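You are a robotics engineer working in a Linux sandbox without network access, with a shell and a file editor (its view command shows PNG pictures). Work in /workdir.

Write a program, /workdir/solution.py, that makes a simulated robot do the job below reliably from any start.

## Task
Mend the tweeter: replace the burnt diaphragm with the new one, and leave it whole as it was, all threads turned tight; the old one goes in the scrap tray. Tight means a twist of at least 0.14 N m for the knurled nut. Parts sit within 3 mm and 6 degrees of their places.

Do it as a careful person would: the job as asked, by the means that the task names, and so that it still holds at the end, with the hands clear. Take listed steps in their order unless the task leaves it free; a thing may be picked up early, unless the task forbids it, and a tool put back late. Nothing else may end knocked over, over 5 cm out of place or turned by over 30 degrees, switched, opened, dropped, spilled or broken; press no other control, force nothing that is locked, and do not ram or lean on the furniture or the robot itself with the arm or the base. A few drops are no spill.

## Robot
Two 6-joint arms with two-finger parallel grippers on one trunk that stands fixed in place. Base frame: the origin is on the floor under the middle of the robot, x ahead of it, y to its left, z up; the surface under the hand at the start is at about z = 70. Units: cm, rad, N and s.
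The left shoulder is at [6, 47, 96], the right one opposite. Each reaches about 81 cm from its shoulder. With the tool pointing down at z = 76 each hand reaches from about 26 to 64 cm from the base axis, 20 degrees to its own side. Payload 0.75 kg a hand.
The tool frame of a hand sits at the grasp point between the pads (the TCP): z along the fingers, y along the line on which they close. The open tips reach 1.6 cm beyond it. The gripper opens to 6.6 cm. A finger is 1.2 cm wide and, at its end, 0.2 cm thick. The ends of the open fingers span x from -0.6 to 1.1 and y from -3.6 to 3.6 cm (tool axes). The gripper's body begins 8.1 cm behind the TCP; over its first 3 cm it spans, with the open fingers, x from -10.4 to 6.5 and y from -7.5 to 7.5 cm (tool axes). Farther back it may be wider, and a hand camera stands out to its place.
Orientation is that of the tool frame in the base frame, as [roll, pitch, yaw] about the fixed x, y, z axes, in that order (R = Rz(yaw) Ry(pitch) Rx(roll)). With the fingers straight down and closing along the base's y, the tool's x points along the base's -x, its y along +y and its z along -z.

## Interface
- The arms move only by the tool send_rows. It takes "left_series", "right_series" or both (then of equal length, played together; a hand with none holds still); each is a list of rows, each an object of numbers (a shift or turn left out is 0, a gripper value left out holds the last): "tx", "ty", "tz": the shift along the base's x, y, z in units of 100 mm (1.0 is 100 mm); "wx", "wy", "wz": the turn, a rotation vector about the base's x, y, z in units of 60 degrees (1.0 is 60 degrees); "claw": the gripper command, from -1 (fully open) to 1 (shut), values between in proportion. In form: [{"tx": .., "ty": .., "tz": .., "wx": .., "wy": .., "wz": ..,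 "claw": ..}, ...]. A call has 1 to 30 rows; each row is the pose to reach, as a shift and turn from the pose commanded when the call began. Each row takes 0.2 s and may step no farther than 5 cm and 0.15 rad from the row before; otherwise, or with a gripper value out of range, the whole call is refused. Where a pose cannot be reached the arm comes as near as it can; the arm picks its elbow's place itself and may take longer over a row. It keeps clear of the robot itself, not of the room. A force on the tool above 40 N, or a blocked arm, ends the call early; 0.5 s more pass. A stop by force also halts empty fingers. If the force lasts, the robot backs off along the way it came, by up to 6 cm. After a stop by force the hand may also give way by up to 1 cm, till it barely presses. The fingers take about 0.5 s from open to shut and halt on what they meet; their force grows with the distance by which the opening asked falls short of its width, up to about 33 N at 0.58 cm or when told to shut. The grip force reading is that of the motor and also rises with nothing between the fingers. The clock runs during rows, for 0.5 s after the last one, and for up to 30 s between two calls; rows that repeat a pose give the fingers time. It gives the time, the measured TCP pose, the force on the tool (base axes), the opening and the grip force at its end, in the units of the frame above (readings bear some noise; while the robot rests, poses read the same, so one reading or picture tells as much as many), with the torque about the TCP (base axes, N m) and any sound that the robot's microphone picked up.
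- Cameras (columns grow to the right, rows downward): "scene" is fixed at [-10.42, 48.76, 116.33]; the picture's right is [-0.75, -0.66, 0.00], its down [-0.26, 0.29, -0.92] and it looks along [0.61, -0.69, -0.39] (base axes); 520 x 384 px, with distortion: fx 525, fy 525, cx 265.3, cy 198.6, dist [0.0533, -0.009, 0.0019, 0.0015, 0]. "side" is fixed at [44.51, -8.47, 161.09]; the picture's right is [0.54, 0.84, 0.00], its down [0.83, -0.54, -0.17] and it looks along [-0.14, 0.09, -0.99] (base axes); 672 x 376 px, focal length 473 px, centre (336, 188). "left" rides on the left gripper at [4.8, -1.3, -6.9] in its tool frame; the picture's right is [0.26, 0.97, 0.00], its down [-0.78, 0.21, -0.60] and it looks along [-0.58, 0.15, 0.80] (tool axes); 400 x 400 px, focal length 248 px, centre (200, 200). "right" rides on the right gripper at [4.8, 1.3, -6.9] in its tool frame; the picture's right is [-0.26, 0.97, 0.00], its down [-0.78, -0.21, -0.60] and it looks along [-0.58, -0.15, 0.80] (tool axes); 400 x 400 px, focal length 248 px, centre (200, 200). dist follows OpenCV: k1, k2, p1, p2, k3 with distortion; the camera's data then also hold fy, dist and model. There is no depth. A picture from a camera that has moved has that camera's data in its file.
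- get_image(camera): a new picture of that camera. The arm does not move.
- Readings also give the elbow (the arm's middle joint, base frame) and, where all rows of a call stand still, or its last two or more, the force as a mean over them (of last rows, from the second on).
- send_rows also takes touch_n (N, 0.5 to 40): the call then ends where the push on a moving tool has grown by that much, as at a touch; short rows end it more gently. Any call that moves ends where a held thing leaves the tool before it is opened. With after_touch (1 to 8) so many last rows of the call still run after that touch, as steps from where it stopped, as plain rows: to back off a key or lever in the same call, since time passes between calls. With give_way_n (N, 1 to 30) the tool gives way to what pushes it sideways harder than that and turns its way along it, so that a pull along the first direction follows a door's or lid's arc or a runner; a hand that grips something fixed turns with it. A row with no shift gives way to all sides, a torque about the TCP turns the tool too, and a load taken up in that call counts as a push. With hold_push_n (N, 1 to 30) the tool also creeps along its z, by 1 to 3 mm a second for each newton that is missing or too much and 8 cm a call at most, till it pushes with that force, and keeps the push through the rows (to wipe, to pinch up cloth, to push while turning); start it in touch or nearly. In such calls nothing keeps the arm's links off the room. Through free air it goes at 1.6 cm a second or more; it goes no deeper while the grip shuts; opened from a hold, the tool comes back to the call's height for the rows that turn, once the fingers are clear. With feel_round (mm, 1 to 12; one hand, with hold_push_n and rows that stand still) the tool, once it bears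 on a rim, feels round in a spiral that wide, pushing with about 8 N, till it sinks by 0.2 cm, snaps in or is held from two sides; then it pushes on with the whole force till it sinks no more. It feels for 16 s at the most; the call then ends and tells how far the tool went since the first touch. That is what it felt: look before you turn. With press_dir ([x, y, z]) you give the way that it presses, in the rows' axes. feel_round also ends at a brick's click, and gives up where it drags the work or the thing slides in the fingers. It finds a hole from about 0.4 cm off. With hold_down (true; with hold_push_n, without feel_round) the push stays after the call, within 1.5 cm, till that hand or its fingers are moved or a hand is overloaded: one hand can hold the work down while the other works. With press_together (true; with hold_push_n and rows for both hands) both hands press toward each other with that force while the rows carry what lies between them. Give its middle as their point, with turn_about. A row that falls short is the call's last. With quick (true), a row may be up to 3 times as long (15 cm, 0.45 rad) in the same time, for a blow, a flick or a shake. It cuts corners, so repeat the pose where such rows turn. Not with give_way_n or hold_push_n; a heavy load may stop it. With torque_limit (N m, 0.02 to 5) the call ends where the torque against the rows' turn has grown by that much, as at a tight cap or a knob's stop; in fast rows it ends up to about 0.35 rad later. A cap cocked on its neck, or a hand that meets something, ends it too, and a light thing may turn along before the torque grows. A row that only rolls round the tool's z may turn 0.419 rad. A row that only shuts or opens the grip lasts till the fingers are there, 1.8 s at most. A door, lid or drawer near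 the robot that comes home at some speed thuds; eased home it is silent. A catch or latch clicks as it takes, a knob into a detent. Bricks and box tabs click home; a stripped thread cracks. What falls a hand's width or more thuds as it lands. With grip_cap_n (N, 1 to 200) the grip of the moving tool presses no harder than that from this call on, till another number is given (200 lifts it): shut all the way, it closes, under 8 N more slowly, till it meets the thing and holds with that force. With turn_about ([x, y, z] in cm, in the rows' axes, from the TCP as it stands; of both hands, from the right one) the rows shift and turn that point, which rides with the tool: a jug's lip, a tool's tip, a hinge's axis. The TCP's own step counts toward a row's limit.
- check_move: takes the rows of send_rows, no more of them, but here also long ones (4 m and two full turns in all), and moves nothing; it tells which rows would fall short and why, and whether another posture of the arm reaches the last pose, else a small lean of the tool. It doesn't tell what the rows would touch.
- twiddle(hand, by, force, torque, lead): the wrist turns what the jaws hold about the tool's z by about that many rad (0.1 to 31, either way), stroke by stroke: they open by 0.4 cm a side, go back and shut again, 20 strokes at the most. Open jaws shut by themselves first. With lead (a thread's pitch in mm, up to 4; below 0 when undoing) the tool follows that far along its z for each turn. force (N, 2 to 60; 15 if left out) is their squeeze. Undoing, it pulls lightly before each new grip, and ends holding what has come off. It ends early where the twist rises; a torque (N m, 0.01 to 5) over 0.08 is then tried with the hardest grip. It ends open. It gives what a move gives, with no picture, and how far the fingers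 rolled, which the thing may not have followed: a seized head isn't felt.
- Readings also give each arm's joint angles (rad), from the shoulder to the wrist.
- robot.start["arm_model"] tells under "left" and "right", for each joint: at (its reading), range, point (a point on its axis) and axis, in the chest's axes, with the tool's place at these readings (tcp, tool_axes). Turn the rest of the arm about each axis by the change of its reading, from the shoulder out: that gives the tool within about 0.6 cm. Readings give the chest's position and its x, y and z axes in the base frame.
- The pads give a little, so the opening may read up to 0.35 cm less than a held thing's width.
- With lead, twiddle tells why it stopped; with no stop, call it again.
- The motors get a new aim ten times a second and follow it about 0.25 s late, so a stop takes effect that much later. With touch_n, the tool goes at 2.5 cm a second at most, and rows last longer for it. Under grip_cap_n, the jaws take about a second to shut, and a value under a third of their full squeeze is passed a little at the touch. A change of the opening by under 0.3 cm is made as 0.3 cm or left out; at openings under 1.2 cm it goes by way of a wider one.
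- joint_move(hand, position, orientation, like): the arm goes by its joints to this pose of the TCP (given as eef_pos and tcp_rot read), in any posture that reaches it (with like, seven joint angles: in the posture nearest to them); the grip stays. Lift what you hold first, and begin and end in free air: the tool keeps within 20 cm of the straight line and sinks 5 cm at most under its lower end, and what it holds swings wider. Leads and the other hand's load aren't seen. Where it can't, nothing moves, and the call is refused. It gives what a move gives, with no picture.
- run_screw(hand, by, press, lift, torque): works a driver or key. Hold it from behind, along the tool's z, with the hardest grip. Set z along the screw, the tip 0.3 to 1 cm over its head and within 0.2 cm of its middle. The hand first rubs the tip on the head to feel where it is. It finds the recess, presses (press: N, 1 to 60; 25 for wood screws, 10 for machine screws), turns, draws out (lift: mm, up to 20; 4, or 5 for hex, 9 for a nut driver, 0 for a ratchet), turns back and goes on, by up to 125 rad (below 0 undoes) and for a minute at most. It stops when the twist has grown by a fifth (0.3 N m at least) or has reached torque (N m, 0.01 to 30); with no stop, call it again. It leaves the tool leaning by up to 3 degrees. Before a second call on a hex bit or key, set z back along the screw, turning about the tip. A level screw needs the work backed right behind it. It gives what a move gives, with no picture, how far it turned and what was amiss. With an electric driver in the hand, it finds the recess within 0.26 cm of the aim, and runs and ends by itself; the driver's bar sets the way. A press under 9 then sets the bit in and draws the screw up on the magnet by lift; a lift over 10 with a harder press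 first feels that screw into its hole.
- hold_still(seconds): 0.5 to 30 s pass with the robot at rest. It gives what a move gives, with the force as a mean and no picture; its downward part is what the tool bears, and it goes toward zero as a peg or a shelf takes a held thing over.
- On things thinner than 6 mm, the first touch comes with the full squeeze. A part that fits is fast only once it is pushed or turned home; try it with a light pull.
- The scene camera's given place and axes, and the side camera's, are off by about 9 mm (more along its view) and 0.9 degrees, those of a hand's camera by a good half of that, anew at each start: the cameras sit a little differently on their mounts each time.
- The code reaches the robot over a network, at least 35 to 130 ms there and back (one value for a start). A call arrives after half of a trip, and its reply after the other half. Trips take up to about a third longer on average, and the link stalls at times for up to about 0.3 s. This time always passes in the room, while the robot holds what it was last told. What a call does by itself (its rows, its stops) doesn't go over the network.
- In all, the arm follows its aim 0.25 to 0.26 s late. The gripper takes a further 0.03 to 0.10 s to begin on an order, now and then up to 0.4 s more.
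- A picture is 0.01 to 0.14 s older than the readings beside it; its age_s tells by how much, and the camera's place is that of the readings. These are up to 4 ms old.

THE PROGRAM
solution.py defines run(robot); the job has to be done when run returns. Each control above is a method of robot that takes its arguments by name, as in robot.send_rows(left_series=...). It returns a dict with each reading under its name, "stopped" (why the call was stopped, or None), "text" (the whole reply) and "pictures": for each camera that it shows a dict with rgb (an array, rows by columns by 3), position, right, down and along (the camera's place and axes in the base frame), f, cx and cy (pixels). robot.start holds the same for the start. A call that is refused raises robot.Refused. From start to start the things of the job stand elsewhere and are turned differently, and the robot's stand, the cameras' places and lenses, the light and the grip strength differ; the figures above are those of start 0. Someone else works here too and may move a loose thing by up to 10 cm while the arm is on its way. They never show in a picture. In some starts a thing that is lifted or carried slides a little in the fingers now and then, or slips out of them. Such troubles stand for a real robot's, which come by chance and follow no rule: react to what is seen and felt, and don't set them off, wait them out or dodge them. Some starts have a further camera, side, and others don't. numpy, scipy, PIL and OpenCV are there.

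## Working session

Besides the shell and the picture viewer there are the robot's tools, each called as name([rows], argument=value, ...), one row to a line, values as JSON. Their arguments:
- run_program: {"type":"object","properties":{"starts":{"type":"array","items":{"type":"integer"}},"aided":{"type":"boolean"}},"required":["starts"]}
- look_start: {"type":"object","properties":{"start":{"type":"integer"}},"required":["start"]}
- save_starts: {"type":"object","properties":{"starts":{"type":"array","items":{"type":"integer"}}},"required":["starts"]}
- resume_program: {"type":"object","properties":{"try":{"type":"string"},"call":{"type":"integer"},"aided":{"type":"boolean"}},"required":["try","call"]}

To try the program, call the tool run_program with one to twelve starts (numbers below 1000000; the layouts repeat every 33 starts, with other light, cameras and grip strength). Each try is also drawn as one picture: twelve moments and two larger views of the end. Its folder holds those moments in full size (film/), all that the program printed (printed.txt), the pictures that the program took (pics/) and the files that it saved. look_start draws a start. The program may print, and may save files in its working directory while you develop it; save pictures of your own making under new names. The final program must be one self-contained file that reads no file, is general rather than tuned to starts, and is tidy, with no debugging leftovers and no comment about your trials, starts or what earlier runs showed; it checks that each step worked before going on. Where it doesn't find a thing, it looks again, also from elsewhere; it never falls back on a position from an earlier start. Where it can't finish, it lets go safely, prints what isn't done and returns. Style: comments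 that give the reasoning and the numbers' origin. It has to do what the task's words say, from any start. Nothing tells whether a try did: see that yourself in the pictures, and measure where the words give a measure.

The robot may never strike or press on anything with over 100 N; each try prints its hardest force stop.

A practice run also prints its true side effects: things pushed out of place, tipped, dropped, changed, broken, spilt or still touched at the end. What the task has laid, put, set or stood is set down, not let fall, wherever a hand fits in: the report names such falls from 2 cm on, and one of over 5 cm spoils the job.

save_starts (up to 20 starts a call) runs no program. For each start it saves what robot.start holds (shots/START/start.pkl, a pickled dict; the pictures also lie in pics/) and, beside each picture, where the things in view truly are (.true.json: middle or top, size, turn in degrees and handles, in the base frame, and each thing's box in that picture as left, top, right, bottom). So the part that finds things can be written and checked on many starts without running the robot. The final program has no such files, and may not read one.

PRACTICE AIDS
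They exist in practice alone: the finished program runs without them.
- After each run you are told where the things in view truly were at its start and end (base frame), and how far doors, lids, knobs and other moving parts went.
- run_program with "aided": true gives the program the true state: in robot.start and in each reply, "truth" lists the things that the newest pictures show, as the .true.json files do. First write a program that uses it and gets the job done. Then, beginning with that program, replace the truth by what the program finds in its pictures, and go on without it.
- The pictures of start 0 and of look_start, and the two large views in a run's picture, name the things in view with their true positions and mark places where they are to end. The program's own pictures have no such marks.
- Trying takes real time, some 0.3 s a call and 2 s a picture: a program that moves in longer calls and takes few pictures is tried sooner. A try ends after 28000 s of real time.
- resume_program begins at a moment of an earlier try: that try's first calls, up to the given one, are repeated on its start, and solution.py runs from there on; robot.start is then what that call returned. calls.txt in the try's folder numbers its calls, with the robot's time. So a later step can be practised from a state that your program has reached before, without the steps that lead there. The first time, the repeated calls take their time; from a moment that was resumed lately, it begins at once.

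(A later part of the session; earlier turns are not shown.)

```bash
cd /workdir; cat src/d_arm.py
```

```text
# ---------------------------------------------------------------- an arm

FULL_WIDTH = 6.6
LEAST_SLACK = 0.7      # cm short of full stretch, which leaves the elbow bent by 0.3 rad
SHOULDER, WRIST, ROLL = 1, [3, 4, 5], 5


def claw_for(width):
    return float(np.clip(1 - 2 * width / FULL_WIDTH, -1, 1))


class Arm:
    """One arm, moved by the true pose of its tool in the room.

    The readings are off by a steady error in each joint. Those errors, the robot's place
    in the room and the camera's seat on its mount are the state of a Kalman filter that
    each picture of the magnet improves. Friction leaves each joint a dead band; it is fed
    forward, and what is left is learned from the readings.
    """

    def __init__(self, robot, side):
        self.robot, self.side = robot, side
        self.sign = 1 if side == "left" else -1
        self.chain = Chain(robot.start, side)
        self.read(robot.start)
        self.command = self.chain.forward(self.q)
        self.aim = self.q.copy()
        # Joint errors, base shift and yaw, twist of the camera, lean of the arm's mount.
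        self.state = np.zeros(18)
        self.covariance = np.diag(np.r_[[0.035] * 6, 4.0, 4.0, 1.0, 0.06, [0.007] * 3, [0.4] * 3, 0.01, 0.01] ** 2)
        self.last_seen = self.q.copy()
        self.learned, self.kick = np.zeros((2, 6)), np.full(6, 0.005)
        s = -self.sign
        axes = np.array([[-0.256 * s, 0.967, 0], [-0.778, -0.207 * s, -0.597], [-0.578, -0.153 * s, 0.802]])
        self.nominal_mount = pose((4.8, 1.3 * s, -6.9), Rotation.from_matrix(axes.T).as_matrix())

    # ---- where the tool is

    def read(self, reply):
        """Joins the read angles and the read pose, whose angles scatter alike (0.6 mrad) and
        whose place scatters by 0.12 mm. The pose alone says little about a stretched elbow."""
        self.reply = reply
        q = np.array(reply[self.side + "_joint angles"])[self.chain.used]
        R = Rotation.from_euler("xyz", reply[self.side + "_tcp_rot"]).as_matrix()
        T, J = self.chain.forward(q, True)
        weight = np.repeat([1, 0.0006 / 0.012], 3)
        error = weight * np.r_[turn_vector(R @ T[:3, :3].T), reply[self.side + "_eef_pos"] - T[:3, 3]]
        J = J * weight[:, None]
        self.q = q + np.linalg.solve(J.T @ J + np.eye(6), J.T @ error)
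        self.width = float(reply[self.side + "_gripper_width"])

    def base(self, state=None):
        state = self.state if state is None else state
        return flat(*state[6:10]) @ turned(np.eye(4), (*state[16:], 0), self.chain.shoulder)

    def origin(self):
        """Where the robot stands in the room."""
        return self.state[6:9]

    def mount(self, state=None):
        state = self.state if state is None else state
        return twist(state[10:16]) @ self.nominal_mount

    def tool(self, state=None):
        state = self.state if state is None else state
        return self.base(state) @ self.chain.forward(self.q + state[:6])

    def camera(self, state=None):
        return self.tool(state) @ self.mount(state)

    def joints_for(self, T, near):
        return self.chain.inverse(inv(self.base()) @ T, near, self.state[:6])

    def slack(self, T):
        """How much farther the wrist could stretch at a pose, or at each of many. Low down,
        the shoulder's stop keeps the upper arm from pointing at the wrist."""
        chain = self.chain
        wrist = apply(inv(self.base()), T[..., :3, 3] - chain.hand * T[..., :3, 2]) - chain.shoulder
        out, up = np.linalg.norm(wrist[..., :2], axis=-1), wrist[..., 2]
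        # LEAST_SLACK alone keeps the shoulder 0.03 to 0.07 rad off its stop; 0.02 less will do.
        rise = np.maximum(np.arctan2(up, out), chain.least_rise - self.state[SHOULDER] - 0.02)
        return chain.fore - np.hypot(out - chain.upper * np.cos(rise), up - chain.upper * np.sin(rise))

    def roll_for(self, T):
        """How far the wrist is rolled, clockwise, at upright poses: it makes up the difference
        between the arm's heading and the tool's."""
        out = T[..., :2, 3] - apply(self.base(), self.chain.shoulder)[:2]
        return wrap(np.arctan2(out[..., 1], out[..., 0]) - np.arctan2(-T[..., 0, 1], T[..., 1, 1]))

    def within_reach(self, T, pivot=None):
        """Leans a pose, about its fingertips or a pivot, till the elbow stays a little bent."""
        pivot = apply(T, (0, 0, TIP)) if pivot is None else pivot
        axis = np.cross(pivot - apply(self.base(), self.chain.shoulder), UP)
        for _ in range(200):
            if self.slack(T) > LEAST_SLACK:
                break
            T = turned(T, 0.003 * axis / np.linalg.norm(axis), pivot)
        return T

    def jacobian(self, point):
        """How the joints turn the tool and shift one of its points, in the room."""
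        T, J = self.chain.forward(self.q + self.state[:6], True)
        J[3:] += np.cross(J[:3].T, T[:3, :3] @ point).T
        R = self.base()[:3, :3]
        return np.vstack([R @ J[:3], R @ J[3:]])

    # ---- seeing

    def picture(self):
        picture = Picture(self.robot.get_image(camera=self.side)["pictures"][self.side])
        if not self.knows_mount() and self.width > FULL_WIDTH - 0.1:
            self.see_fingers(picture)
        picture.camera = self.camera()
        return picture

    def own_solids(self):
        return [apply(inv(self.mount()), solid) for solid in finger_solids(self.width)]

    def absorb(self, predict, fit_with, noise):
        """One step of the filter. predict gives a thing's pose in the camera's frame from a
        state; fit_with fits it to the picture from that pose and its covariance."""
        prior = predict(self.state)
        H = np.array([untwist(inv(prior) @ predict(self.state + 1e-5 * e)) / 1e-5 for e in np.eye(len(self.state))]).T
        S = H @ self.covariance @ H.T + noise
        fit = fit_with(prior, S)
        if fit is not None:
            gain = self.covariance @ H.T @ np.linalg.inv(S)
            self.state = self.state + gain @ untwist(inv(prior) @ fit.pose)
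            self.covariance = self.covariance - gain @ (S - fit.covariance) @ gain.T
        return fit

    def knows_mount(self):
        return self.covariance[15, 15] < 0.1 ** 2

    def see_fingers(self, picture):
        """Finds the camera's seat from the outlines of the open fingers. Only strong edges
        count, since the fingers' own facets offer a false fit some 5 mm away."""
        table = finger_edges(self.width)

        def model(eye):
            return table

        def fit_with(prior, S):
            starts = [picture.search(model, [shifted(prior, (0, 0, z))], None, 40) for z in np.arange(-1.5, 1.6, 0.5)]
            fits = [picture.fit(model, prior, S, None, start, (12, 8, 5, 3, 2, 2), least=25) for start in starts]
            best = max(fits, key=lambda fit: fit.share)
            return best if best.share > 0.75 else None

        self.absorb(lambda state: inv(self.mount(state)), fit_with, spread(2e-4, 0.003))

    def doubt_magnet(self):
        """Work on the tweeter may shift it by 1 mm and turn it by a degree between its cleats."""
        swing = 0.015 * np.array([-self.state[7], self.state[6], 0, 1])
        self.covariance[6:10, 6:10] += np.outer(swing, swing) + np.diag([0.08, 0.08, 0, 0]) ** 2

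    def see_magnet(self, picture, solids):
        """Corrects the arm's place from the magnet's edges; solids (room) may hide them."""
        # The links sag a little differently in each posture.
        moved = min(np.abs(self.q - self.last_seen)[:5].max(), 0.5)
        self.covariance[:6, :6] += np.eye(6) * (0.0003 + 0.004 * moved) ** 2

        def hidden_at(T):
            return picture.mask(self.own_solids() + [apply(T, solid) for solid in solids])

        def fit_with(prior, S):
            J = picture.trace(magnet_edges, prior, None)[3]
            if len(J) < 20:
                return None
            doubt = float(np.sqrt(np.einsum("pi,ij,pj->p", J, S, J).max()))
            start = prior
            if doubt > 2.5:
                starts = [prior @ flat(0, 0, z, yaw) for z in (0, -0.8, 0.8, -1.6, 1.6)
                          for yaw in (0, -0.04, 0.04, -0.08, 0.08)][:25 if doubt > 6 else 1]
                start = picture.search(magnet_edges, starts, picture.mask(self.own_solids()),
                                       2 * int(min(1.5 * doubt, 25)))
                start = picture.fit(magnet_edges, prior, S, hidden_at(start), start, (8, 6, 4)).pose
            fit = picture.fit(magnet_edges, prior, S, hidden_at(start), start, (4, 3, 2, 2))
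            return fit if fit.share > 0.75 and fit.count >= 20 else None

        # The read pose itself scatters by about 0.25 mm and 0.5 mrad.
        fit = self.absorb(lambda state: inv(self.camera(state)), fit_with, spread(5e-4, 0.025))
        if fit is not None:
            self.last_seen = self.q.copy()
            picture.camera = inv(fit.pose)
        return fit

    # ---- moving

    def band(self, q):
        """By how much each joint's command must lead it to turn it backward and forward.
        Measured with test moves; the shoulder's grows with the weight that it carries."""
        reach = np.linalg.norm((self.chain.forward(q)[:3, 3] - self.chain.shoulder)[:2])
        middle = np.array([0.5, -0.55 * reach, -4, 1, -1, 0])
        half = np.array([2.5, 9 + 0.245 * reach, 8, 3, 4, 3])
        return np.array([middle - half, middle + half]) / 1000 + self.learned

    def send(self, rows, end, **options):
        """Sends rows that end at a commanded pose. A stop leaves the command at a pose that
        no reading tells, so it is then set anew, to where the arm rests."""
        self.read(self.robot.send_rows(**{self.side + "_series": rows}, **options))
        self.command = end
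        if not self.reply["stopped"]:
            return True
        self.reset_command(self.chain.forward(self.q + self.band(self.q).mean(axis=0)))
        return False

    def play(self, aims, claw=None, **options):
        """Sends joint aims as rows, adding rows where a step would be too long."""
        poses, last = [], self.command
        for aim in aims:
            T = self.chain.forward(aim)
            step = untwist(inv(last) @ T)
            count = max(1, int(np.ceil(max(np.linalg.norm(step[:3]) / 0.145, np.linalg.norm(step[3:]) / 4.8))))
            poses += [between(last, T, k / count) for k in range(1, count + 1)]
            last = T
        for first in range(0, len(poses), 30):
            rows = []
            for T in poses[first:first + 30]:
                shift = (T[:3, 3] - self.command[:3, 3]) / 10
                spin = turn_vector(T[:3, :3] @ self.command[:3, :3].T) / (np.pi / 3)
                row = dict(zip(("tx", "ty", "tz", "wx", "wy", "wz"), map(float, np.r_[shift, spin])))
                if claw is not None:
                    row["claw"] = float(claw)
                rows.append(row)
            if not self.send(rows, T, **options):
                return False
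        self.aim = np.array(aims[-1])
        return True

    def roll(self, *steps, pace=0.41, **options):
        """Works the wrist's roll and the jaws alone. Each step is an angle to roll to
        (clockwise from above, by pace a row) and an opening that the jaws take first."""
        rows, first = [], self.chain.clockwise * self.aim[ROLL]
        angle = first
        for goal, width in steps:
            for at in np.linspace(angle, goal, int(np.ceil(abs(goal - angle) / pace)) + 1):
                spin = self.command[:3, 2] * (at - first) / (np.pi / 3)
                rows.append(dict(zip(("wx", "wy", "wz", "claw"), map(float, np.r_[spin, claw_for(width)]))))
            angle = goal
        self.aim[ROLL] = self.chain.clockwise * angle
        return self.send(rows, self.command @ pose(R=turn(UP * (angle - first))), **options)

    def rolled(self):
        return self.chain.clockwise * self.q[ROLL]

    def twist_felt(self):
        """The torque that resists a clockwise roll."""
        return -float(self.chain.forward(self.q)[:3, 2] @ self.reply[self.side + "_wrist_torque"])

    def reset_command(self, T):
        """Goes to a pose of the base frame by joint_move, which leaves the command known."""
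        like = np.zeros(7)
        self.aim = self.chain.inverse(T, self.q)
        like[self.chain.used] = self.aim
        self.read(self.robot.joint_move(hand=self.side, position=T[:3, 3].tolist(), like=like.tolist(),
                                        orientation=Rotation.from_matrix(T[:3, :3]).as_euler("xyz").tolist()))
        self.command = T

    def follow(self, path, claw=None, free=True):
        """Leads the joints along a path, each from the side of its band that it goes to."""
        before = self.q.copy()
        points = np.array([before] + list(path))
        way, aims = np.zeros(6), []
        for k in range(1, len(points)):
            # A joint turns round only for more than its stick-slip of some 2 mrad.
            ahead = points[min(k + 2, len(points) - 1)] - points[k - 1]
            way = np.where(np.abs(ahead) > 0.002, np.sign(ahead), way)
            band = self.band(points[k])
            aims.append(points[k] + band.mean(axis=0) + way * (band[1] - band[0]) / 2)
        if not self.play(aims + aims[-1:], claw):
            return False
        if free:
            for j in np.flatnonzero(way):
                miss = points[-1, j] - self.q[j]
                if way[j] * (self.q[j] - before[j]) > 0.003 or way[j] * miss > 0.003:
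                    self.learned[int(way[j] > 0), j] += 0.5 * np.clip(miss, -0.015, 0.015)
                    self.learned[int(way[j] < 0), j] += 0.2 * np.clip(miss, -0.015, 0.015)
            self.learned = np.clip(self.learned, -0.025, 0.025)
        return True

    def route(self, goals, speed):
        """Joint angles along straight lines through these poses, by speed cm a row."""
        path, start, q = [], self.tool(), self.q
        for goal in map(self.within_reach, goals):
            end = q
            for share in (0.5, 1):
                end = self.joints_for(between(start, goal, share), end)
            detour = np.eye(6)[ROLL] * (wrap(end[ROLL]) - end[ROLL])
            count = int(np.ceil(max(np.linalg.norm(goal[:3, 3] - start[:3, 3]) / speed,
                                    np.abs(end + detour - q).max() / 0.13, 1)))
            for share in np.arange(1, count + 1) / count:
                q = self.joints_for(self.within_reach(between(start, goal, share)), q)
                path.append(q + share * detour)
            # A repeated row keeps the lagging arm from cutting the corner.
            path.append(path[-1])
            start, q = goal, path[-1]
        return path[:-1]

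    def sweep(self, start, goal):
        """Poses, about 1 cm or 0.15 rad apart, that the tool passes between two."""
        rolls = self.roll_for(np.array([start, goal]))
        detour = rolls[1] - rolls[0] - wrap(rolls[1] - rolls[0])
        count = int(max(np.linalg.norm((goal - start)[:3, 3]), abs(rolls[1] - rolls[0]) / 0.15)) + 2
        return [between(start, goal, share) @ flat(0, 0, 0, share * detour) for share in np.linspace(0, 1, count)]

    def move(self, *goals, speed=2.5, claw=None, free=True):
        return self.follow(self.route(goals, speed), claw, free)

    def nudge(self, change):
        """Turns joints by a few mrad. A short kick breaks the static friction; after it each
        command rests in the middle of its band, where the joint doesn't creep."""
        band = self.band(self.q)
        half = (band[1] - band[0]) / 2
        goal, way = self.q + change, np.sign(change)
        rest = goal + band.mean(axis=0)
        self.play([rest + way * (half + self.kick), rest + way * half * 0.6])
        self.kick = np.clip(self.kick + 0.6 * way * (goal - self.q), -0.003, 0.012)

    def miss(self, goal, point, landing):
        """The turn and shift that a point of the tool lacks. With a landing height it is
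        judged where the shoulder alone would bring it down to that height."""
        T = self.tool()
        at, wanted = apply(T, point), apply(goal, point)
        if landing is not None:
            arc = self.jacobian(point)[3:, SHOULDER]
            at[:2] += arc[:2] / arc[2] * (landing - at[2])
        return np.r_[turn_vector(goal[:3, :3] @ T[:3, :3].T), wanted - at]

    def settle(self, goal, point=(0, 0, TIP), side=0.07, height=0.15, yaw=0.03, landing=None, tries=16):
        """Brings a point of the tool to its place at goal, within these bounds. The whole arm
        comes to some mm; the shoulder then sets the height, and the wrist, whose friction is
        least, does the rest."""
        point = np.array(point, float)
        goal = self.within_reach(goal, apply(goal, point))
        for _ in range(tries):
            miss = self.miss(goal, point, landing)
            off = np.linalg.norm(miss[3:5])
            if abs(miss[5]) > 0.8 or np.linalg.norm(miss[:2]) > 0.025 or off > 0.45:
                aside = self.miss(goal, point, None)[3:] - miss[3:]
                self.move(shifted(goal, -aside), speed=0.8)
            elif abs(miss[5]) > height:
                self.follow([self.q + np.eye(6)[SHOULDER] * miss[5] / self.jacobian(point)[5, SHOULDER]])
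            elif off > side or abs(miss[2]) > yaw:
                J = self.jacobian(point)[[2, 3, 4]][:, WRIST]
                change = np.zeros(6)
                change[WRIST] = np.linalg.solve(J, miss[[2, 3, 4]])
                least = np.array([0.6 * side / self.chain.hand] * 2 + [0.6 * yaw])
                change[WRIST] *= np.abs(change[WRIST]) > least
                self.nudge(change)
            else:
                return True
        return False

    def sink(self, depth, point=(0, 0, TIP)):
        """Lowers the tool by the shoulder alone, along an arc that miss() foresees."""
        band = self.band(self.q)
        change = -depth / self.jacobian(np.array(point, float))[5, SHOULDER]
        first = self.q + band.mean(axis=0)
        first[SHOULDER] = self.q[SHOULDER] + band[1, SHOULDER]
        count = max(2, int(depth / 0.2))
        self.play([first + np.eye(6)[SHOULDER] * change * min(k / count, 1) for k in range(count + 2)])

    def rest(self, width=None):
        """Takes all push off the joints, so that the arm stays where it is; may set the opening."""
        rest = self.q + self.band(self.q).mean(axis=0)
        self.play([rest] * (1 if width is None else 3), None if width is None else claw_for(width))

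    def land(self, goal):
        """Lowers what is held till it bears: the soft arm then stays above its aim, and
        pushes with some 15 N for each cm."""
        for depth in (0.25, 0.5, 0.75):
            self.move(raised(goal, -depth), speed=0.3, free=False)
            if self.tool()[2, 3] > goal[2, 3] - depth + 0.22:
                return
```

```bash
cd /workdir; cat src/e_room.py
```

```text
# ---------------------------------------------------------------- the things and the room

class Kind:
    """The shape of a thing, with its frame in the middle of its foot, and how it is held."""

    def __init__(self, half, corner, height, edges, colour, dome=0.0, hold=0.0):
        self.half, self.corner, self.height = np.array(half), corner, height
        self.edges, self.colour, self.top = edges, colour, height + dome
        self.round = half[0] == half[1]
        self.outline = rounded(half, corner, 0.5)[0] if not self.round else circle(corner, 16)[0]
        self.solids = [prism(self.outline, 0.0, height)]
        self.foot = lifted(np.r_[self.outline, 0.5 * self.outline[::3], [(0, 0)]], 0.0)
        if dome:
            self.solids.append(np.r_[lifted(circle(1.9, 12)[0], height), lifted(circle(0.9, 12)[0], self.top)])
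        self.hold = hold                    # the fingertips' height above its foot
        self.width = 2 * half[0]
        self.opening = self.width + 1.15    # the arm comes down within 3 mm of its aim
        self.grasps, self.costs = map(np.array, zip(*self.ways_to_hold()))

    def ways_to_hold(self):
        """Tool poses in its frame, with a cost for each. A flat part is held across its
        width, its middle at the middle of the pads; a lean about the line on which they close
        gains reach and leaves them flat on its sides."""
        tips = UP * self.hold
        if self.round:
            return [(downward(tips + UP * TIP, yaw), 0.0) for yaw in np.arange(12) * np.pi / 6]
        return [(turned(downward(tips + UP * TIP, yaw) @ pose((-0.3, 0, 0)), (lean, 0, 0), tips), 15 * abs(lean))
                for yaw in (np.pi / 2, -np.pi / 2) for lean in (0, 0.08, -0.08, 0.16, -0.16, 0.26, -0.26, 0.36, -0.36)]


NUT = Kind((NUT_RADIUS, NUT_RADIUS), NUT_RADIUS, NUT_HEIGHT, nut_edges, like_brass, hold=0.35)
COVER = Kind(PART_HALF, PART_CORNER, COVER_HEIGHT, cover_edges, like_black, hold=0.45)
NEW = Kind(PART_HALF, PART_CORNER, FLANGE, diaphragm_edges, like_red, dome=0.8, hold=0.2)
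BURNT = Kind(PART_HALF, PART_CORNER, FLANGE, diaphragm_edges, like_brown, dome=0.8, hold=0.2)
TRAY = Kind(TRAY_HALF, TRAY_CORNER, TRAY_HEIGHT, tray_edges, like_yellow)

STUDS, ASIDE, IN_TRAY, HELD = "on the studs", "aside", "in the tray", "in the hand"


class Thing:
    def __init__(self, name, kind, seat=None, place=ASIDE):
        self.name, self.kind, self.seat, self.place = name, kind, seat, place
        self.rest = seat if place == STUDS else None    # its pose when no hand has it
        self.arm = self.grasp = self.grip = None        # else the arm, the grasp, its pose in the tool
        self.last = np.eye(4)                           # where it was before it was lost
        self.failed = []                                # the side of each hand that missed it

    @property
    def pose(self):
        return self.arm.tool() @ self.grip if self.place == HELD else self.rest

    def lies(self, T, place):
        self.rest, self.place, self.arm, self.grip = T, place, None, None

    def lose(self):
        self.last = self.last if self.pose is None else self.pose
        self.lies(None, ASIDE)

    def is_seated(self):
        """Within the task's 3 mm and 6 degrees of its place on the studs."""
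        return (self.place == STUDS and np.abs((self.rest - self.seat)[:3, 3]).max() < 0.3
                and (self.kind.round or abs(wrap(yaw_of(self.rest), np.pi)) < 0.1))


def on_board(x, y):
    return (x > BOARD_FRONT) & (np.abs(y) < BOARD_SIDE)


class Room:
    """What stands where, and what follows from that for seeing and for moving."""

    def __init__(self):
        self.tray = Thing("scrap tray", TRAY)
        self.new = Thing("new diaphragm", NEW, flat(0, 0, STEEL_TOP))
        self.burnt = Thing("burnt diaphragm", BURNT, flat(0, 0, STEEL_TOP), STUDS)
        self.cover = Thing("cover", COVER, flat(0, 0, STEEL_TOP + FLANGE), STUDS)
        self.nuts = [Thing(name, NUT, flat(0, y, STEEL_TOP + FLANGE + COVER_HEIGHT), STUDS)
                     for name, y in (("right nut", -STUD_Y), ("left nut", STUD_Y))]
        self.things = [self.tray, self.new, self.burnt, self.cover] + self.nuts
        self.taken = []     # spots where something unseen was in the way

    def known(self, skip=()):
        return [thing for thing in self.things if thing.pose is not None and thing not in skip]

    def solids(self, skip=(), above=-np.inf, magnet=True):
        """Convex pieces of all that reaches above a height, and so may hide what lies there."""
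        solids = [prism(circle(STUD_RADIUS + 0.05, 8, (0, y))[0], STEEL_TOP, STUD_TOP) for y in (-STUD_Y, STUD_Y)]
        if magnet:
            solids += [prism(circle(MAGNET_RADIUS, 24)[0], PLATE_TOP, STEEL_TOP),
                       prism(rounded((CLEAT_HALF, CLEAT_HALF), 2.5, 1.0)[0], 0.0, CLEAT_TOP)]
        solids += [apply(thing.pose, solid) for thing in self.known(skip) for solid in thing.kind.solids]
        return [np.c_[solid[:, :2], np.maximum(solid[:, 2], above)] for solid in solids
                if solid[:, 2].max() > above + 0.2]

    def gap(self, points, base, skip=(), tweeter=True):
        """The least distance from each set of points to anything in the room."""
        x, z = points[..., 0], points[..., 2]
        gap = (LEAFLET_FOOT + LEAFLET_LEAN * z - x) / np.hypot(1, LEAFLET_LEAN) - 0.5
        # The robot's own platform ends at x = 18.4 and z = 83.5 of its frame.
        gap = np.minimum(gap, np.maximum(x - base[0] - 18.4, z - base[2] - 83.5) - 0.5)
        boxes = [(thing.pose, thing.kind.half, thing.kind.corner, thing.kind.top)
                 for thing in self.known(skip) if thing.place != HELD and (tweeter or thing.place != STUDS)]
        if tweeter:
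            boxes += [(np.eye(4), (CLEAT_HALF, CLEAT_HALF), 2.5, CLEAT_TOP),
                      (np.eye(4), (MAGNET_RADIUS, MAGNET_RADIUS), MAGNET_RADIUS, STEEL_TOP),
                      (np.eye(4), (STUD_RADIUS, STUD_Y + STUD_RADIUS), 0.0, STUD_TOP)]
        for T, half, corner, top in boxes:
            local = apply(inv(T), points)
            gap = np.minimum(gap, np.maximum(outside(local, half, corner), local[..., 2] - top))
        return gap.min(axis=-1)

    def is_at(self, thing, place):
        if place == STUDS:
            return thing.is_seated()
        if place == IN_TRAY and thing.place != HELD:
            foot = apply(inv(self.tray.pose) @ thing.pose, thing.kind.foot)
            return outside(foot, TRAY_HALF, TRAY_CORNER).max() < 0.2 and foot[:, 2].max() < 2 * TRAY_FLOOR + 0.4
        return thing.place in (ASIDE, IN_TRAY)

    def lying_at(self, thing, x, y, yaw):
        """The pose and kind of place of a thing that lies there: in the tray, on the board
        or on the table."""
        if thing is not self.tray and self.tray.pose is not None:
            if outside(apply(inv(self.tray.pose), (x, y, 0)), TRAY_HALF, TRAY_CORNER) < 0:
                return flat(x, y, TRAY_FLOOR, yaw), IN_TRAY
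        return flat(x, y, 0.0 if on_board(x, y) else -BOARD_HEIGHT, yaw), ASIDE

    def strain(self, arm, thing, poses, place):
        """A cost for holding a thing at each pose with each of its grasps: infinite where the
        arm can't, else rising as its reach, its wrist's range or the room runs short."""
        tools = np.asarray(poses)[None] @ thing.kind.grasps[:, None]
        slack = arm.slack(tools)
        points = hand_points(thing.kind.opening) @ tools[..., :3, :3].swapaxes(-1, -2) + tools[..., None, :3, 3]
        gap = self.gap(points, arm.origin(), [thing, self.tray] if place == IN_TRAY else [thing], place != STUDS)
        roll = np.abs(arm.roll_for(tools))
        cost = (thing.kind.costs[:, None] + 0.8 * np.maximum(3 - slack, 0) ** 2 + 4 * np.maximum(1.2 - gap, 0) ** 2
                + 0.1 * roll ** 2)
        # A lean of 6 degrees, which the pads and the soft wrist still bear, gains the last 2.3 cm.
        reserve = np.min([slack - LEAST_SLACK + 2.3, gap, 5 * (2.85 - roll)], axis=0)
        # What was just possible before the grip has to stay so after the next picture.
        return np.where(reserve > (-0.25 if thing.place == HELD else 0), cost, np.inf)

    def free_spots(self, thing, base):
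        """Poses on the bare board, and a cost for each: near the tweeter is best, with room
        for fingers round the neighbours."""
        yaws = [0.0] if thing.kind.round else np.arange(12) * np.pi / 6
        poses = np.array([flat(x, y, 0, yaw) for x in np.arange(BOARD_FRONT, LEAFLET_FOOT, 0.8)
                          for y in np.arange(-BOARD_SIDE, BOARD_SIDE, 1.0) for yaw in yaws])
        points = thing.kind.foot @ poses[:, :3, :3].swapaxes(1, 2) + poses[:, None, :3, 3]
        rim = np.minimum(points[..., 0] - BOARD_FRONT, BOARD_SIDE - np.abs(points[..., 1])).min(axis=1)
        gap = self.gap(points, base, [thing])
        cost = 0.1 * np.linalg.norm(poses[:, :2, 3], axis=1) + np.maximum(2.5 - gap, 0) ** 2 + np.maximum(1.5 - rim, 0) ** 2
        # A flat part may stand out over the board's rim by a fifth of its width.
        free = (gap > 0.85) & (rim > (0.3 if thing.kind.round else -1.0))
        for spot in self.taken:
            cost += 10 * np.maximum(10 - np.linalg.norm(poses[:, :2, 3] - spot, axis=1), 0)
        return poses[free], cost[free]

    def targets(self, thing, place):
        """The poses that a thing may take in the tray or on the studs."""
        if place == IN_TRAY:
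            return [self.tray.pose @ flat(0, 0, TRAY_FLOOR, yaw) for yaw in np.arange(4) * np.pi / 2]
        # The cover goes back the way round that it was; the diaphragm's ends are alike.
        turns = 12 if thing.kind.round else 1 if thing is self.cover else 2
        return [thing.seat @ flat(0, 0, 0, yaw) for yaw in np.arange(turns) * 2 * np.pi / turns]

    def plan(self, arms, thing, place):
        """The arm, grasp, target and kind of place for a thing's next move. Where no arm
        reaches both ends well, it is first laid on a spot that both arms reach."""
        def strains(poses, at):
            return np.array([self.strain(arm, thing, poses, at) for arm in arms])

        relay = 3.0
        taking = strains([thing.pose], thing.place)
        for k, arm in enumerate(arms):
            taking[k] += relay * thing.failed.count(arm.side)
        if thing.place == HELD:
            taking[:] = np.inf
            taking[arms.index(thing.arm), thing.grasp] = 0
        final = STUDS if place == ASIDE else place
        targets = self.targets(thing, final)
        ending = strains(targets, final)
        ways = [] if place == ASIDE else [(taking + ending, targets, final)]
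        if place == ASIDE or ways[0][0].min() > relay:
            spots, cost = self.free_spots(thing, arms[0].origin())
            if len(spots):
                there = strains(spots, ASIDE)
                onward = (there + ending.min(axis=2, keepdims=True)).min(axis=(0, 1))
                if place == ASIDE and min(arm.slack(downward(UP * 6, 0)) for arm in arms) < 2:
                    # One arm barely reaches the tweeter: keep the strip that both reach free.
                    shared = np.min([arm.slack(spots @ downward(UP * 2, 0)) for arm in arms], axis=0)
                    cost = cost + 1.5 * np.clip(shared + 4, 0, 4)
                if thing.kind is NUT and self.cover.place == STUDS and place == ASIDE:
                    # The cover needs most room, so it has the first choice.
                    kept = inv(self.plan(arms, self.cover, ASIDE)[2])
                    cost = cost + 3 * np.maximum(3.5 - outside(apply(kept, spots[:, :3, 3]), PART_HALF, PART_CORNER), 0) ** 2
                ways.append((taking + there + onward + cost + relay, spots, ASIDE))
        total, poses, at = min(ways, key=lambda way: way[0].min(), default=(np.array(np.inf), None, None))
        if not np.isfinite(total.min()):
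            raise Trouble(f"no hand can bring the {thing.name} {place}")
        a, g, p = np.unravel_index(total.argmin(), total.shape)
        return arms[a], g, poses[p], at
```

```bash
cd /workdir; sed -n 1,330p src/f_job.py
```

```text
# ---------------------------------------------------------------- the job

BOARD_Z = 71.2         # the board lies on a table at about 70; the pictures refine this
STROKE = 2.85          # rad to either side; the wrist's range is 3.05
NUT_FREE = 0.45        # cm that a nut climbs, in about six turns, before it comes off
SHUT = 0.0
TIGHT = 0.14           # N m, from the task


class Job:
    def __init__(self, robot):
        self.arms = [Arm(robot, "right"), Arm(robot, "left")]
        self.room = Room()
        self.working = None

    # ---- seeing

    def look(self, arm):
        picture = arm.picture()
        # From low down and far aside the magnet shows only as a corner, which misleads.
        x, y, z = arm.tool()[:3, 3]
        picture.magnet = arm.see_magnet(picture, self.room.solids(magnet=False)) if np.hypot(x, y) < z + 2 else None
        return picture

    def hidden(self, arm, picture, skip, height):
        solids = [apply(inv(picture.camera), solid) for solid in self.room.solids(skip, height)]
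        return picture.mask(arm.own_solids() + solids)

    def measure(self, arm, picture, thing, expected, doubt, changes=(), span=0.0, shown=0.3, met=0.7):
        """Fits a thing at an expected pose, or else within span of that pose with one of these
        changes, and gives its pose in the room. None unless so large a share of its outline
        is shown, and so large a share of that is met."""
        kind = thing.kind
        prior = inv(picture.camera) @ expected
        if prior[2, 3] < 3:
            return None
        inside = self.room.lying_at(thing, *expected[:2, 3], 0.0)[1] == IN_TRAY
        hidden = self.hidden(arm, picture, [thing] + [self.room.tray] * inside, expected[2, 3] + kind.height)
        fits = [picture.fit(kind.edges, prior, doubt, hidden, None, (5, 4, 3, 2, 2))]
        for change in changes if fits[0].share < 0.85 else ():
            start = picture.search(kind.edges, [prior @ change], hidden, 2 * int(span * picture.f / prior[2, 3] / 2 + 1))
            fits.append(picture.fit(kind.edges, prior @ change, doubt, hidden, start, (6, 4, 3, 2, 2)))
        fit = max(fits, key=lambda fit: fit.share * fit.count)
        if fit.share < met or fit.count < shown * len(kind.edges(inv(prior)[:3, 3])):
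            return None
        return picture.camera @ fit.pose

    def measure_lying(self, arm, picture, thing, expected, **shares):
        """The height is measured too, since the arm knows its own only to some 3 mm away
        from the magnet."""
        doubt = spread((0.01, 0.01, 0.002 if thing.kind.round else 0.2), (1, 1, 0.2))
        turns = [flat(0, 0, 0, yaw) for yaw in ((0,) if thing.kind.round else (0, 0.12, -0.12))]
        T = self.measure(arm, picture, thing, expected, doubt, turns, 1.2, **shares)
        return None if T is None else flat(*T[:3, 3], yaw_of(T))

    def see_lying(self, arm, picture, thing, **shares):
        """Measures a thing that lies about where it was last seen."""
        T = self.measure_lying(arm, picture, thing, thing.pose, **shares)
        if T is None:
            raise Lost(thing, "is not where it was")
        thing.rest = T

    def held_by(self, arm):
        return [thing for thing in self.room.things if thing.arm is arm]

    def feel_held(self, thing):
        if thing.arm.width < thing.kind.width - 0.7:
            raise Lost(thing, "has slipped out of the fingers")

    def see_held(self, thing):
        """Measures how a thing sits in the fingers. They centre it; it may slide between them
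        and swing about the line on which they close."""
        arm = thing.arm
        self.feel_held(thing)
        picture = self.look(arm)
        R = np.kron(np.eye(2), thing.grip[:3, :3])
        doubt = R.T @ spread((0.01, 0.05, 0.002 if thing.kind.round else 0.03), (0.3, 0.06, 0.15)) @ R
        slides = [flat(0, 0, z) for z in (0, -0.3, -0.6, -0.9, 0.4)]
        T = self.measure(arm, picture, thing, picture.camera @ inv(arm.mount()) @ thing.grip, doubt, slides, 0.8)
        if T is not None:
            thing.grip = arm.mount() @ inv(picture.camera) @ T
        return T is not None

    # ---- searching

    def overview(self, arm):
        return self.view(arm, (-3, 8 * arm.sign, 0), 32, -0.25 * arm.sign)

    def locate(self, arm):
        """Finds the tweeter from high above the table. Till then the room's frame is the base's."""
        self.take_turn(arm)
        for x, y, yaw in ((29, 6, -0.25), (34, 0, -0.25), (27, 14, 0.0), (36, 12, 0.2), (26, -4, -0.5)):
            at = (x, y * arm.sign, BOARD_Z + 28)
            arm.move(turned(downward(at, yaw * arm.sign), (0, -0.17, 0), at), speed=3.5, claw=claw_for(FULL_WIDTH))
            picture = arm.picture()
            top = TopView(picture, picture.mask(arm.own_solids()), (20, 58), (-28, 28), BOARD_Z + 2)
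            state, covariance = arm.state.copy(), arm.covariance.copy()
            for spot in top.spots((PLATE_HALF, PLATE_HALF), 1.0, like_tweeter, top.seen):
                for turn_by in (0.0, 0.2, -0.2):
                    arm.state[6:10] = *-turn(UP * turn_by) @ (*spot[:2], BOARD_Z), turn_by
                    fit = arm.see_magnet(picture, self.room.solids(magnet=False))
                    if fit is not None and fit.share > 0.85:
                        break
                    arm.state, arm.covariance = state.copy(), covariance.copy()
                else:
                    continue
                # A drawing in the leaflet could pass in one picture, but not in two.
                if self.overview(arm).magnet is not None:
                    return
                arm.state, arm.covariance = state, covariance
                break
        raise Trouble("the tweeter can't be found")

    def spots(self, arm, picture, thing):
        """The poses and places where a picture shows a thing's colour and outline."""
        kind, room = thing.kind, self.room
        # Brass and the tray are much the same colour; any other part may be seen in the tray.
        skip = [thing] if kind is NUT else [thing, room.tray]
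        top = TopView(picture, self.hidden(arm, picture, skip, 0.0), (BOARD_FRONT - 6, LEAFLET_FOOT),
                      (-BOARD_SIDE - 6, BOARD_SIDE + 6), kind.height)
        spots = top.spots(kind.half, kind.corner, kind.colour, on_board(top.grid[..., 0], top.grid[..., 1]))
        # Its two ends look alike: take it to have turned as little as may be.
        before = yaw_of(thing.last)
        return [room.lying_at(thing, x, y, before + wrap(yaw - before, np.pi)) for x, y, yaw in spots]

    def pick_out(self, arm, picture, thing):
        """Takes the first spot in a picture whose edges are the thing's too. True if there is one."""
        for guess, place in self.spots(arm, picture, thing):
            T = self.measure_lying(arm, picture, thing, guess, shown=0.65, met=0.75)
            if T is not None:
                thing.lies(T, place)
                return True
        return False

    def see_from_above(self, thing):
        point = thing.pose[:3, 3]
        arm = self.nearest_arm(point)
        self.see_lying(arm, self.view(arm, point, 16, 0.0), thing)

    def nearest_arm(self, point):
        return max(self.arms, key=lambda arm: arm.slack(downward(point, 0)))

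    def find(self, thing):
        """Searches for a thing: where it was last, from high up, and then all over the board."""
        last = thing.last[:3, 3]
        if thing.seat is not None and last[2] > STEEL_TOP / 2 and np.hypot(*last[:2]) < 2 * MAGNET_RADIUS:
            arm = self.nearest_arm(thing.seat[:3, 3])
            picture = self.view(arm, thing.seat[:3, 3], 10, 0.0)
            for rise in (0.0, NUT_FREE):
                seat = raised(thing.seat, rise)
                T = self.measure(arm, picture, thing, seat, spread(0.02, (0.1, 0.1, 0.15)), met=0.75)
                if T is not None:
                    thing.lies(flat(*T[:3, 3], yaw_of(T)), STUDS)
                    return
        points = [(x, y, 0) for x in (-9, 1) for y in (-20, -10, 0, 10, 20) if (x, y) != (1, 0)]
        points.sort(key=lambda point: np.linalg.norm(point - last))
        views = [((np.clip(last[0], BOARD_FRONT, 2), last[1], 0), 20, 0.0)]
        views += [((-3, 8 * sign, 0), 32, -0.25 * sign) for sign in ((1, -1) if last[1] > 0 else (-1, 1))]
        views += [(point, 14, yaw) for yaw in (0.0, 0.6) for point in points]
        for point, height, yaw in views:
            arm = self.nearest_arm(point)
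            if self.pick_out(arm, self.view(arm, point, height, yaw), thing):
                return
        raise Trouble(f"the {thing.name} can't be found")

    def survey(self):
        """Learns each arm's errors from views of the magnet, and finds the tray and the new part."""
        self.arms[1].reset_command(self.home(self.arms[1]))
        for arm in self.arms:
            self.locate(arm)
            views = ((14, 0.0), (8, 1.2 * arm.sign), (8, -0.9 * arm.sign))
            if not any([self.view(arm, (0, 0, 4), *view).magnet for view in views]):
                raise Trouble("the tweeter doesn't look from near as it did from above")
            picture = self.overview(arm)
            if not arm.knows_mount():
                raise Trouble(f"the {arm.side} camera doesn't show its fingers clearly")
            for thing in (self.room.tray, self.room.new):
                if thing.pose is None:
                    self.pick_out(arm, picture, thing)

    # ---- moving

    def home(self, arm):
        return downward((30, 30 * arm.sign, BOARD_Z + 26), 0)

    def take_turn(self, arm):
        """Only one hand is over the board at a time. A stop of either arm changes the
        commanded pose of both, so the one that has waited gets its own anew."""
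        if arm is self.working:
            return
        if self.working is not None:
            self.travel(self.working, self.working.base() @ self.home(self.working))
        if arm is not None:
            arm.reset_command(self.home(arm))
        self.working = arm

    def back_off(self):
        """Lifts the working hand straight up from among things that may have shifted."""
        arm = self.working
        if arm is not None and arm.tool()[2, 3] < STUD_TOP + 3:
            arm.move(raised(arm.tool(), 3), speed=0.8)

    def travel(self, arm, goal, width=None):
        """Goes to a pose by the lowest way that clears everything; an empty hand may set its opening."""
        start, goal = arm.tool(), arm.within_reach(goal)
        held = self.held_by(arm)
        width = None if held else width
        points = hand_points(max(arm.width, width or 0))
        for thing in held:
            points = np.r_[points, apply(thing.grip, thing.kind.foot)]
        # Anything loose may have been moved into a longer way; the tray is the tallest.
        floor = TRAY_HEIGHT + 0.6 if np.linalg.norm((goal - start)[:2, 3]) > 3 else -np.inf
        for height in np.arange(min(start[2, 3], goal[2, 3], 31), 32, 0.5):
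            first, last = (arm.within_reach(raised(T, max(height - T[2, 3], 0))) for T in (start, goal))
            way = np.array([apply(T, points) for T in arm.sweep(first, last)])
            if way[..., 2].min() > floor and self.room.gap(way, arm.origin()).min() > 0.8:
                break
        goals = [T for T, other in ((first, start), (last, goal)) if T[2, 3] - other[2, 3] > 0.2] + [goal]
        arm.move(*goals, speed=1.5 if held else 3.5, claw=None if width is None else claw_for(width))
        for thing in held:
            self.feel_held(thing)

    def view(self, arm, point, height, yaw):
        """Looks at a point from a height above it."""
        self.take_turn(arm)
        point = np.array(point, float)
        # The fingers leave the upper half of the picture free; its middle looks 15 degrees ahead.
        T = downward(point + UP * height, yaw) @ pose((0.27 * (height + 6.9) - 4.8, 0, 0))
        self.travel(arm, arm.within_reach(T, point), FULL_WIDTH)
        return self.look(arm)

    # ---- taking things

    def approach(self, arm, thing, grasp):
        """Brings the open fingers round a thing, looking on the way. False if it has moved so
        far, or the hand stays so far off, that the grasp must be planned anew."""
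        self.take_turn(arm)
        planned = thing.pose
        top = STUD_TOP - planned[2, 3] if thing.place == STUDS else thing.kind.top
        clear = top + 0.9 - thing.kind.hold
        for _ in range(3):
            aimed = thing.pose
            self.travel(arm, raised(aimed @ grasp, clear), thing.kind.opening)
            picture = self.look(arm)
            if thing.place == STUDS:
                break
            self.see_lying(arm, picture, thing)
            if np.abs(untwist(inv(planned) @ thing.pose) * [0, 0, 5, 1, 1, 0]).max() > 1.0:
                return False
            if np.linalg.norm((thing.pose - aimed)[:2, 3]) < 0.4:
                break
        goal = thing.pose @ grasp
        arm.settle(raised(goal, clear), side=0.2, height=0.4, yaw=0.05)
        arm.move(goal, speed=0.8)
        arm.settle(goal, side=0.15, height=0.15, yaw=0.04)
        picture = self.look(arm)
        if thing.place != STUDS:
            self.see_lying(arm, picture, thing)
        goal = thing.pose @ grasp
        arm.settle(goal, side=0.08 if thing.kind.round else 0.15, height=0.15, yaw=0.04)
        if np.linalg.norm(apply(goal, (0, 0, TIP)) - apply(arm.tool(), (0, 0, TIP))) < 0.4:
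            return True
        thing.failed.append(arm.side)
        self.back_off()
        return False

    def grip(self, arm, thing):
        arm.rest(SHUT)
        if abs(arm.width - thing.kind.width + 0.15) > 0.35:
            arm.rest(thing.kind.opening)
            thing.failed.append(arm.side)
            raise Lost(thing, "is not between the fingers")

    def take(self, arm, thing, grasp):
        """Grips a thing, or unscrews it, and lifts it straight up till it is clear."""
        on_studs = thing.place == STUDS
        if thing.kind is NUT and on_studs:
            self.unscrew(arm, thing)
        else:
            self.grip(arm, thing)
        if on_studs:
            for each in self.arms:
                each.doubt_magnet()
        if thing.kind is NUT:
            # A nut is round, so its frame may be taken to have turned with the hand.
            thing.rest = flat(*thing.rest[:3, 3], yaw_of(arm.tool() @ inv(NUT.grasps[grasp])))
        clear = STUD_TOP + 0.8 - thing.pose[2, 3] if on_studs else 1.2
        thing.grip = inv(arm.tool()) @ thing.pose
        thing.grip[1, 3] = 0
        thing.arm, thing.grasp, thing.place = arm, grasp, HELD
        arm.move(raised(arm.tool(), clear), speed=0.4, free=False)
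        self.see_held(thing)

    # ---- leaving things

    def lower(self, thing, target, end, speed):
        """Lowers what is held to a height over a pose by steps, so that whatever it meets gets
        only a light push. False if it is held up on the way."""
        for _ in range(8):
            before = thing.pose[2, 3] - target[2, 3]
            aim = before - 1.0 if before > end + 1.3 else end
            thing.arm.move(raised(target, aim) @ inv(thing.grip), speed=speed, free=False)
            self.feel_held(thing)
            if aim == end:
                return True
            if thing.pose[2, 3] - target[2, 3] > before - 0.3:
                break
        return False

    def release(self, thing, T, place):
        """Lets go, rises clear of the thing and sees that it lies as meant."""
        arm = thing.arm
        arm.rest(thing.kind.opening)
        thing.lies(T, place)
        clear = STUD_TOP + 0.9 - T[2, 3] if place == STUDS else 3.0 if place == IN_TRAY else thing.kind.top + 0.8
        arm.move(raised(arm.tool(), clear), speed=0.8)
        self.see_lying(arm, self.look(arm), thing)

    def set_down(self, thing, target, place):
        """Sets a thing down on the board or in the tray, unless something is in the way."""
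        arm = thing.arm
        above = raised(target, TRAY_HEIGHT + 0.7)
        self.travel(arm, above @ inv(thing.grip))
        self.see_held(thing)
        arm.settle(above @ inv(thing.grip), side=0.3, height=0.5, yaw=0.05, tries=6)
        if self.lower(thing, target, 0.5, 0.6):
            arm.land(target @ inv(thing.grip))
        self.feel_held(thing)
        if thing.pose[2, 3] > target[2, 3] + 0.4:
```

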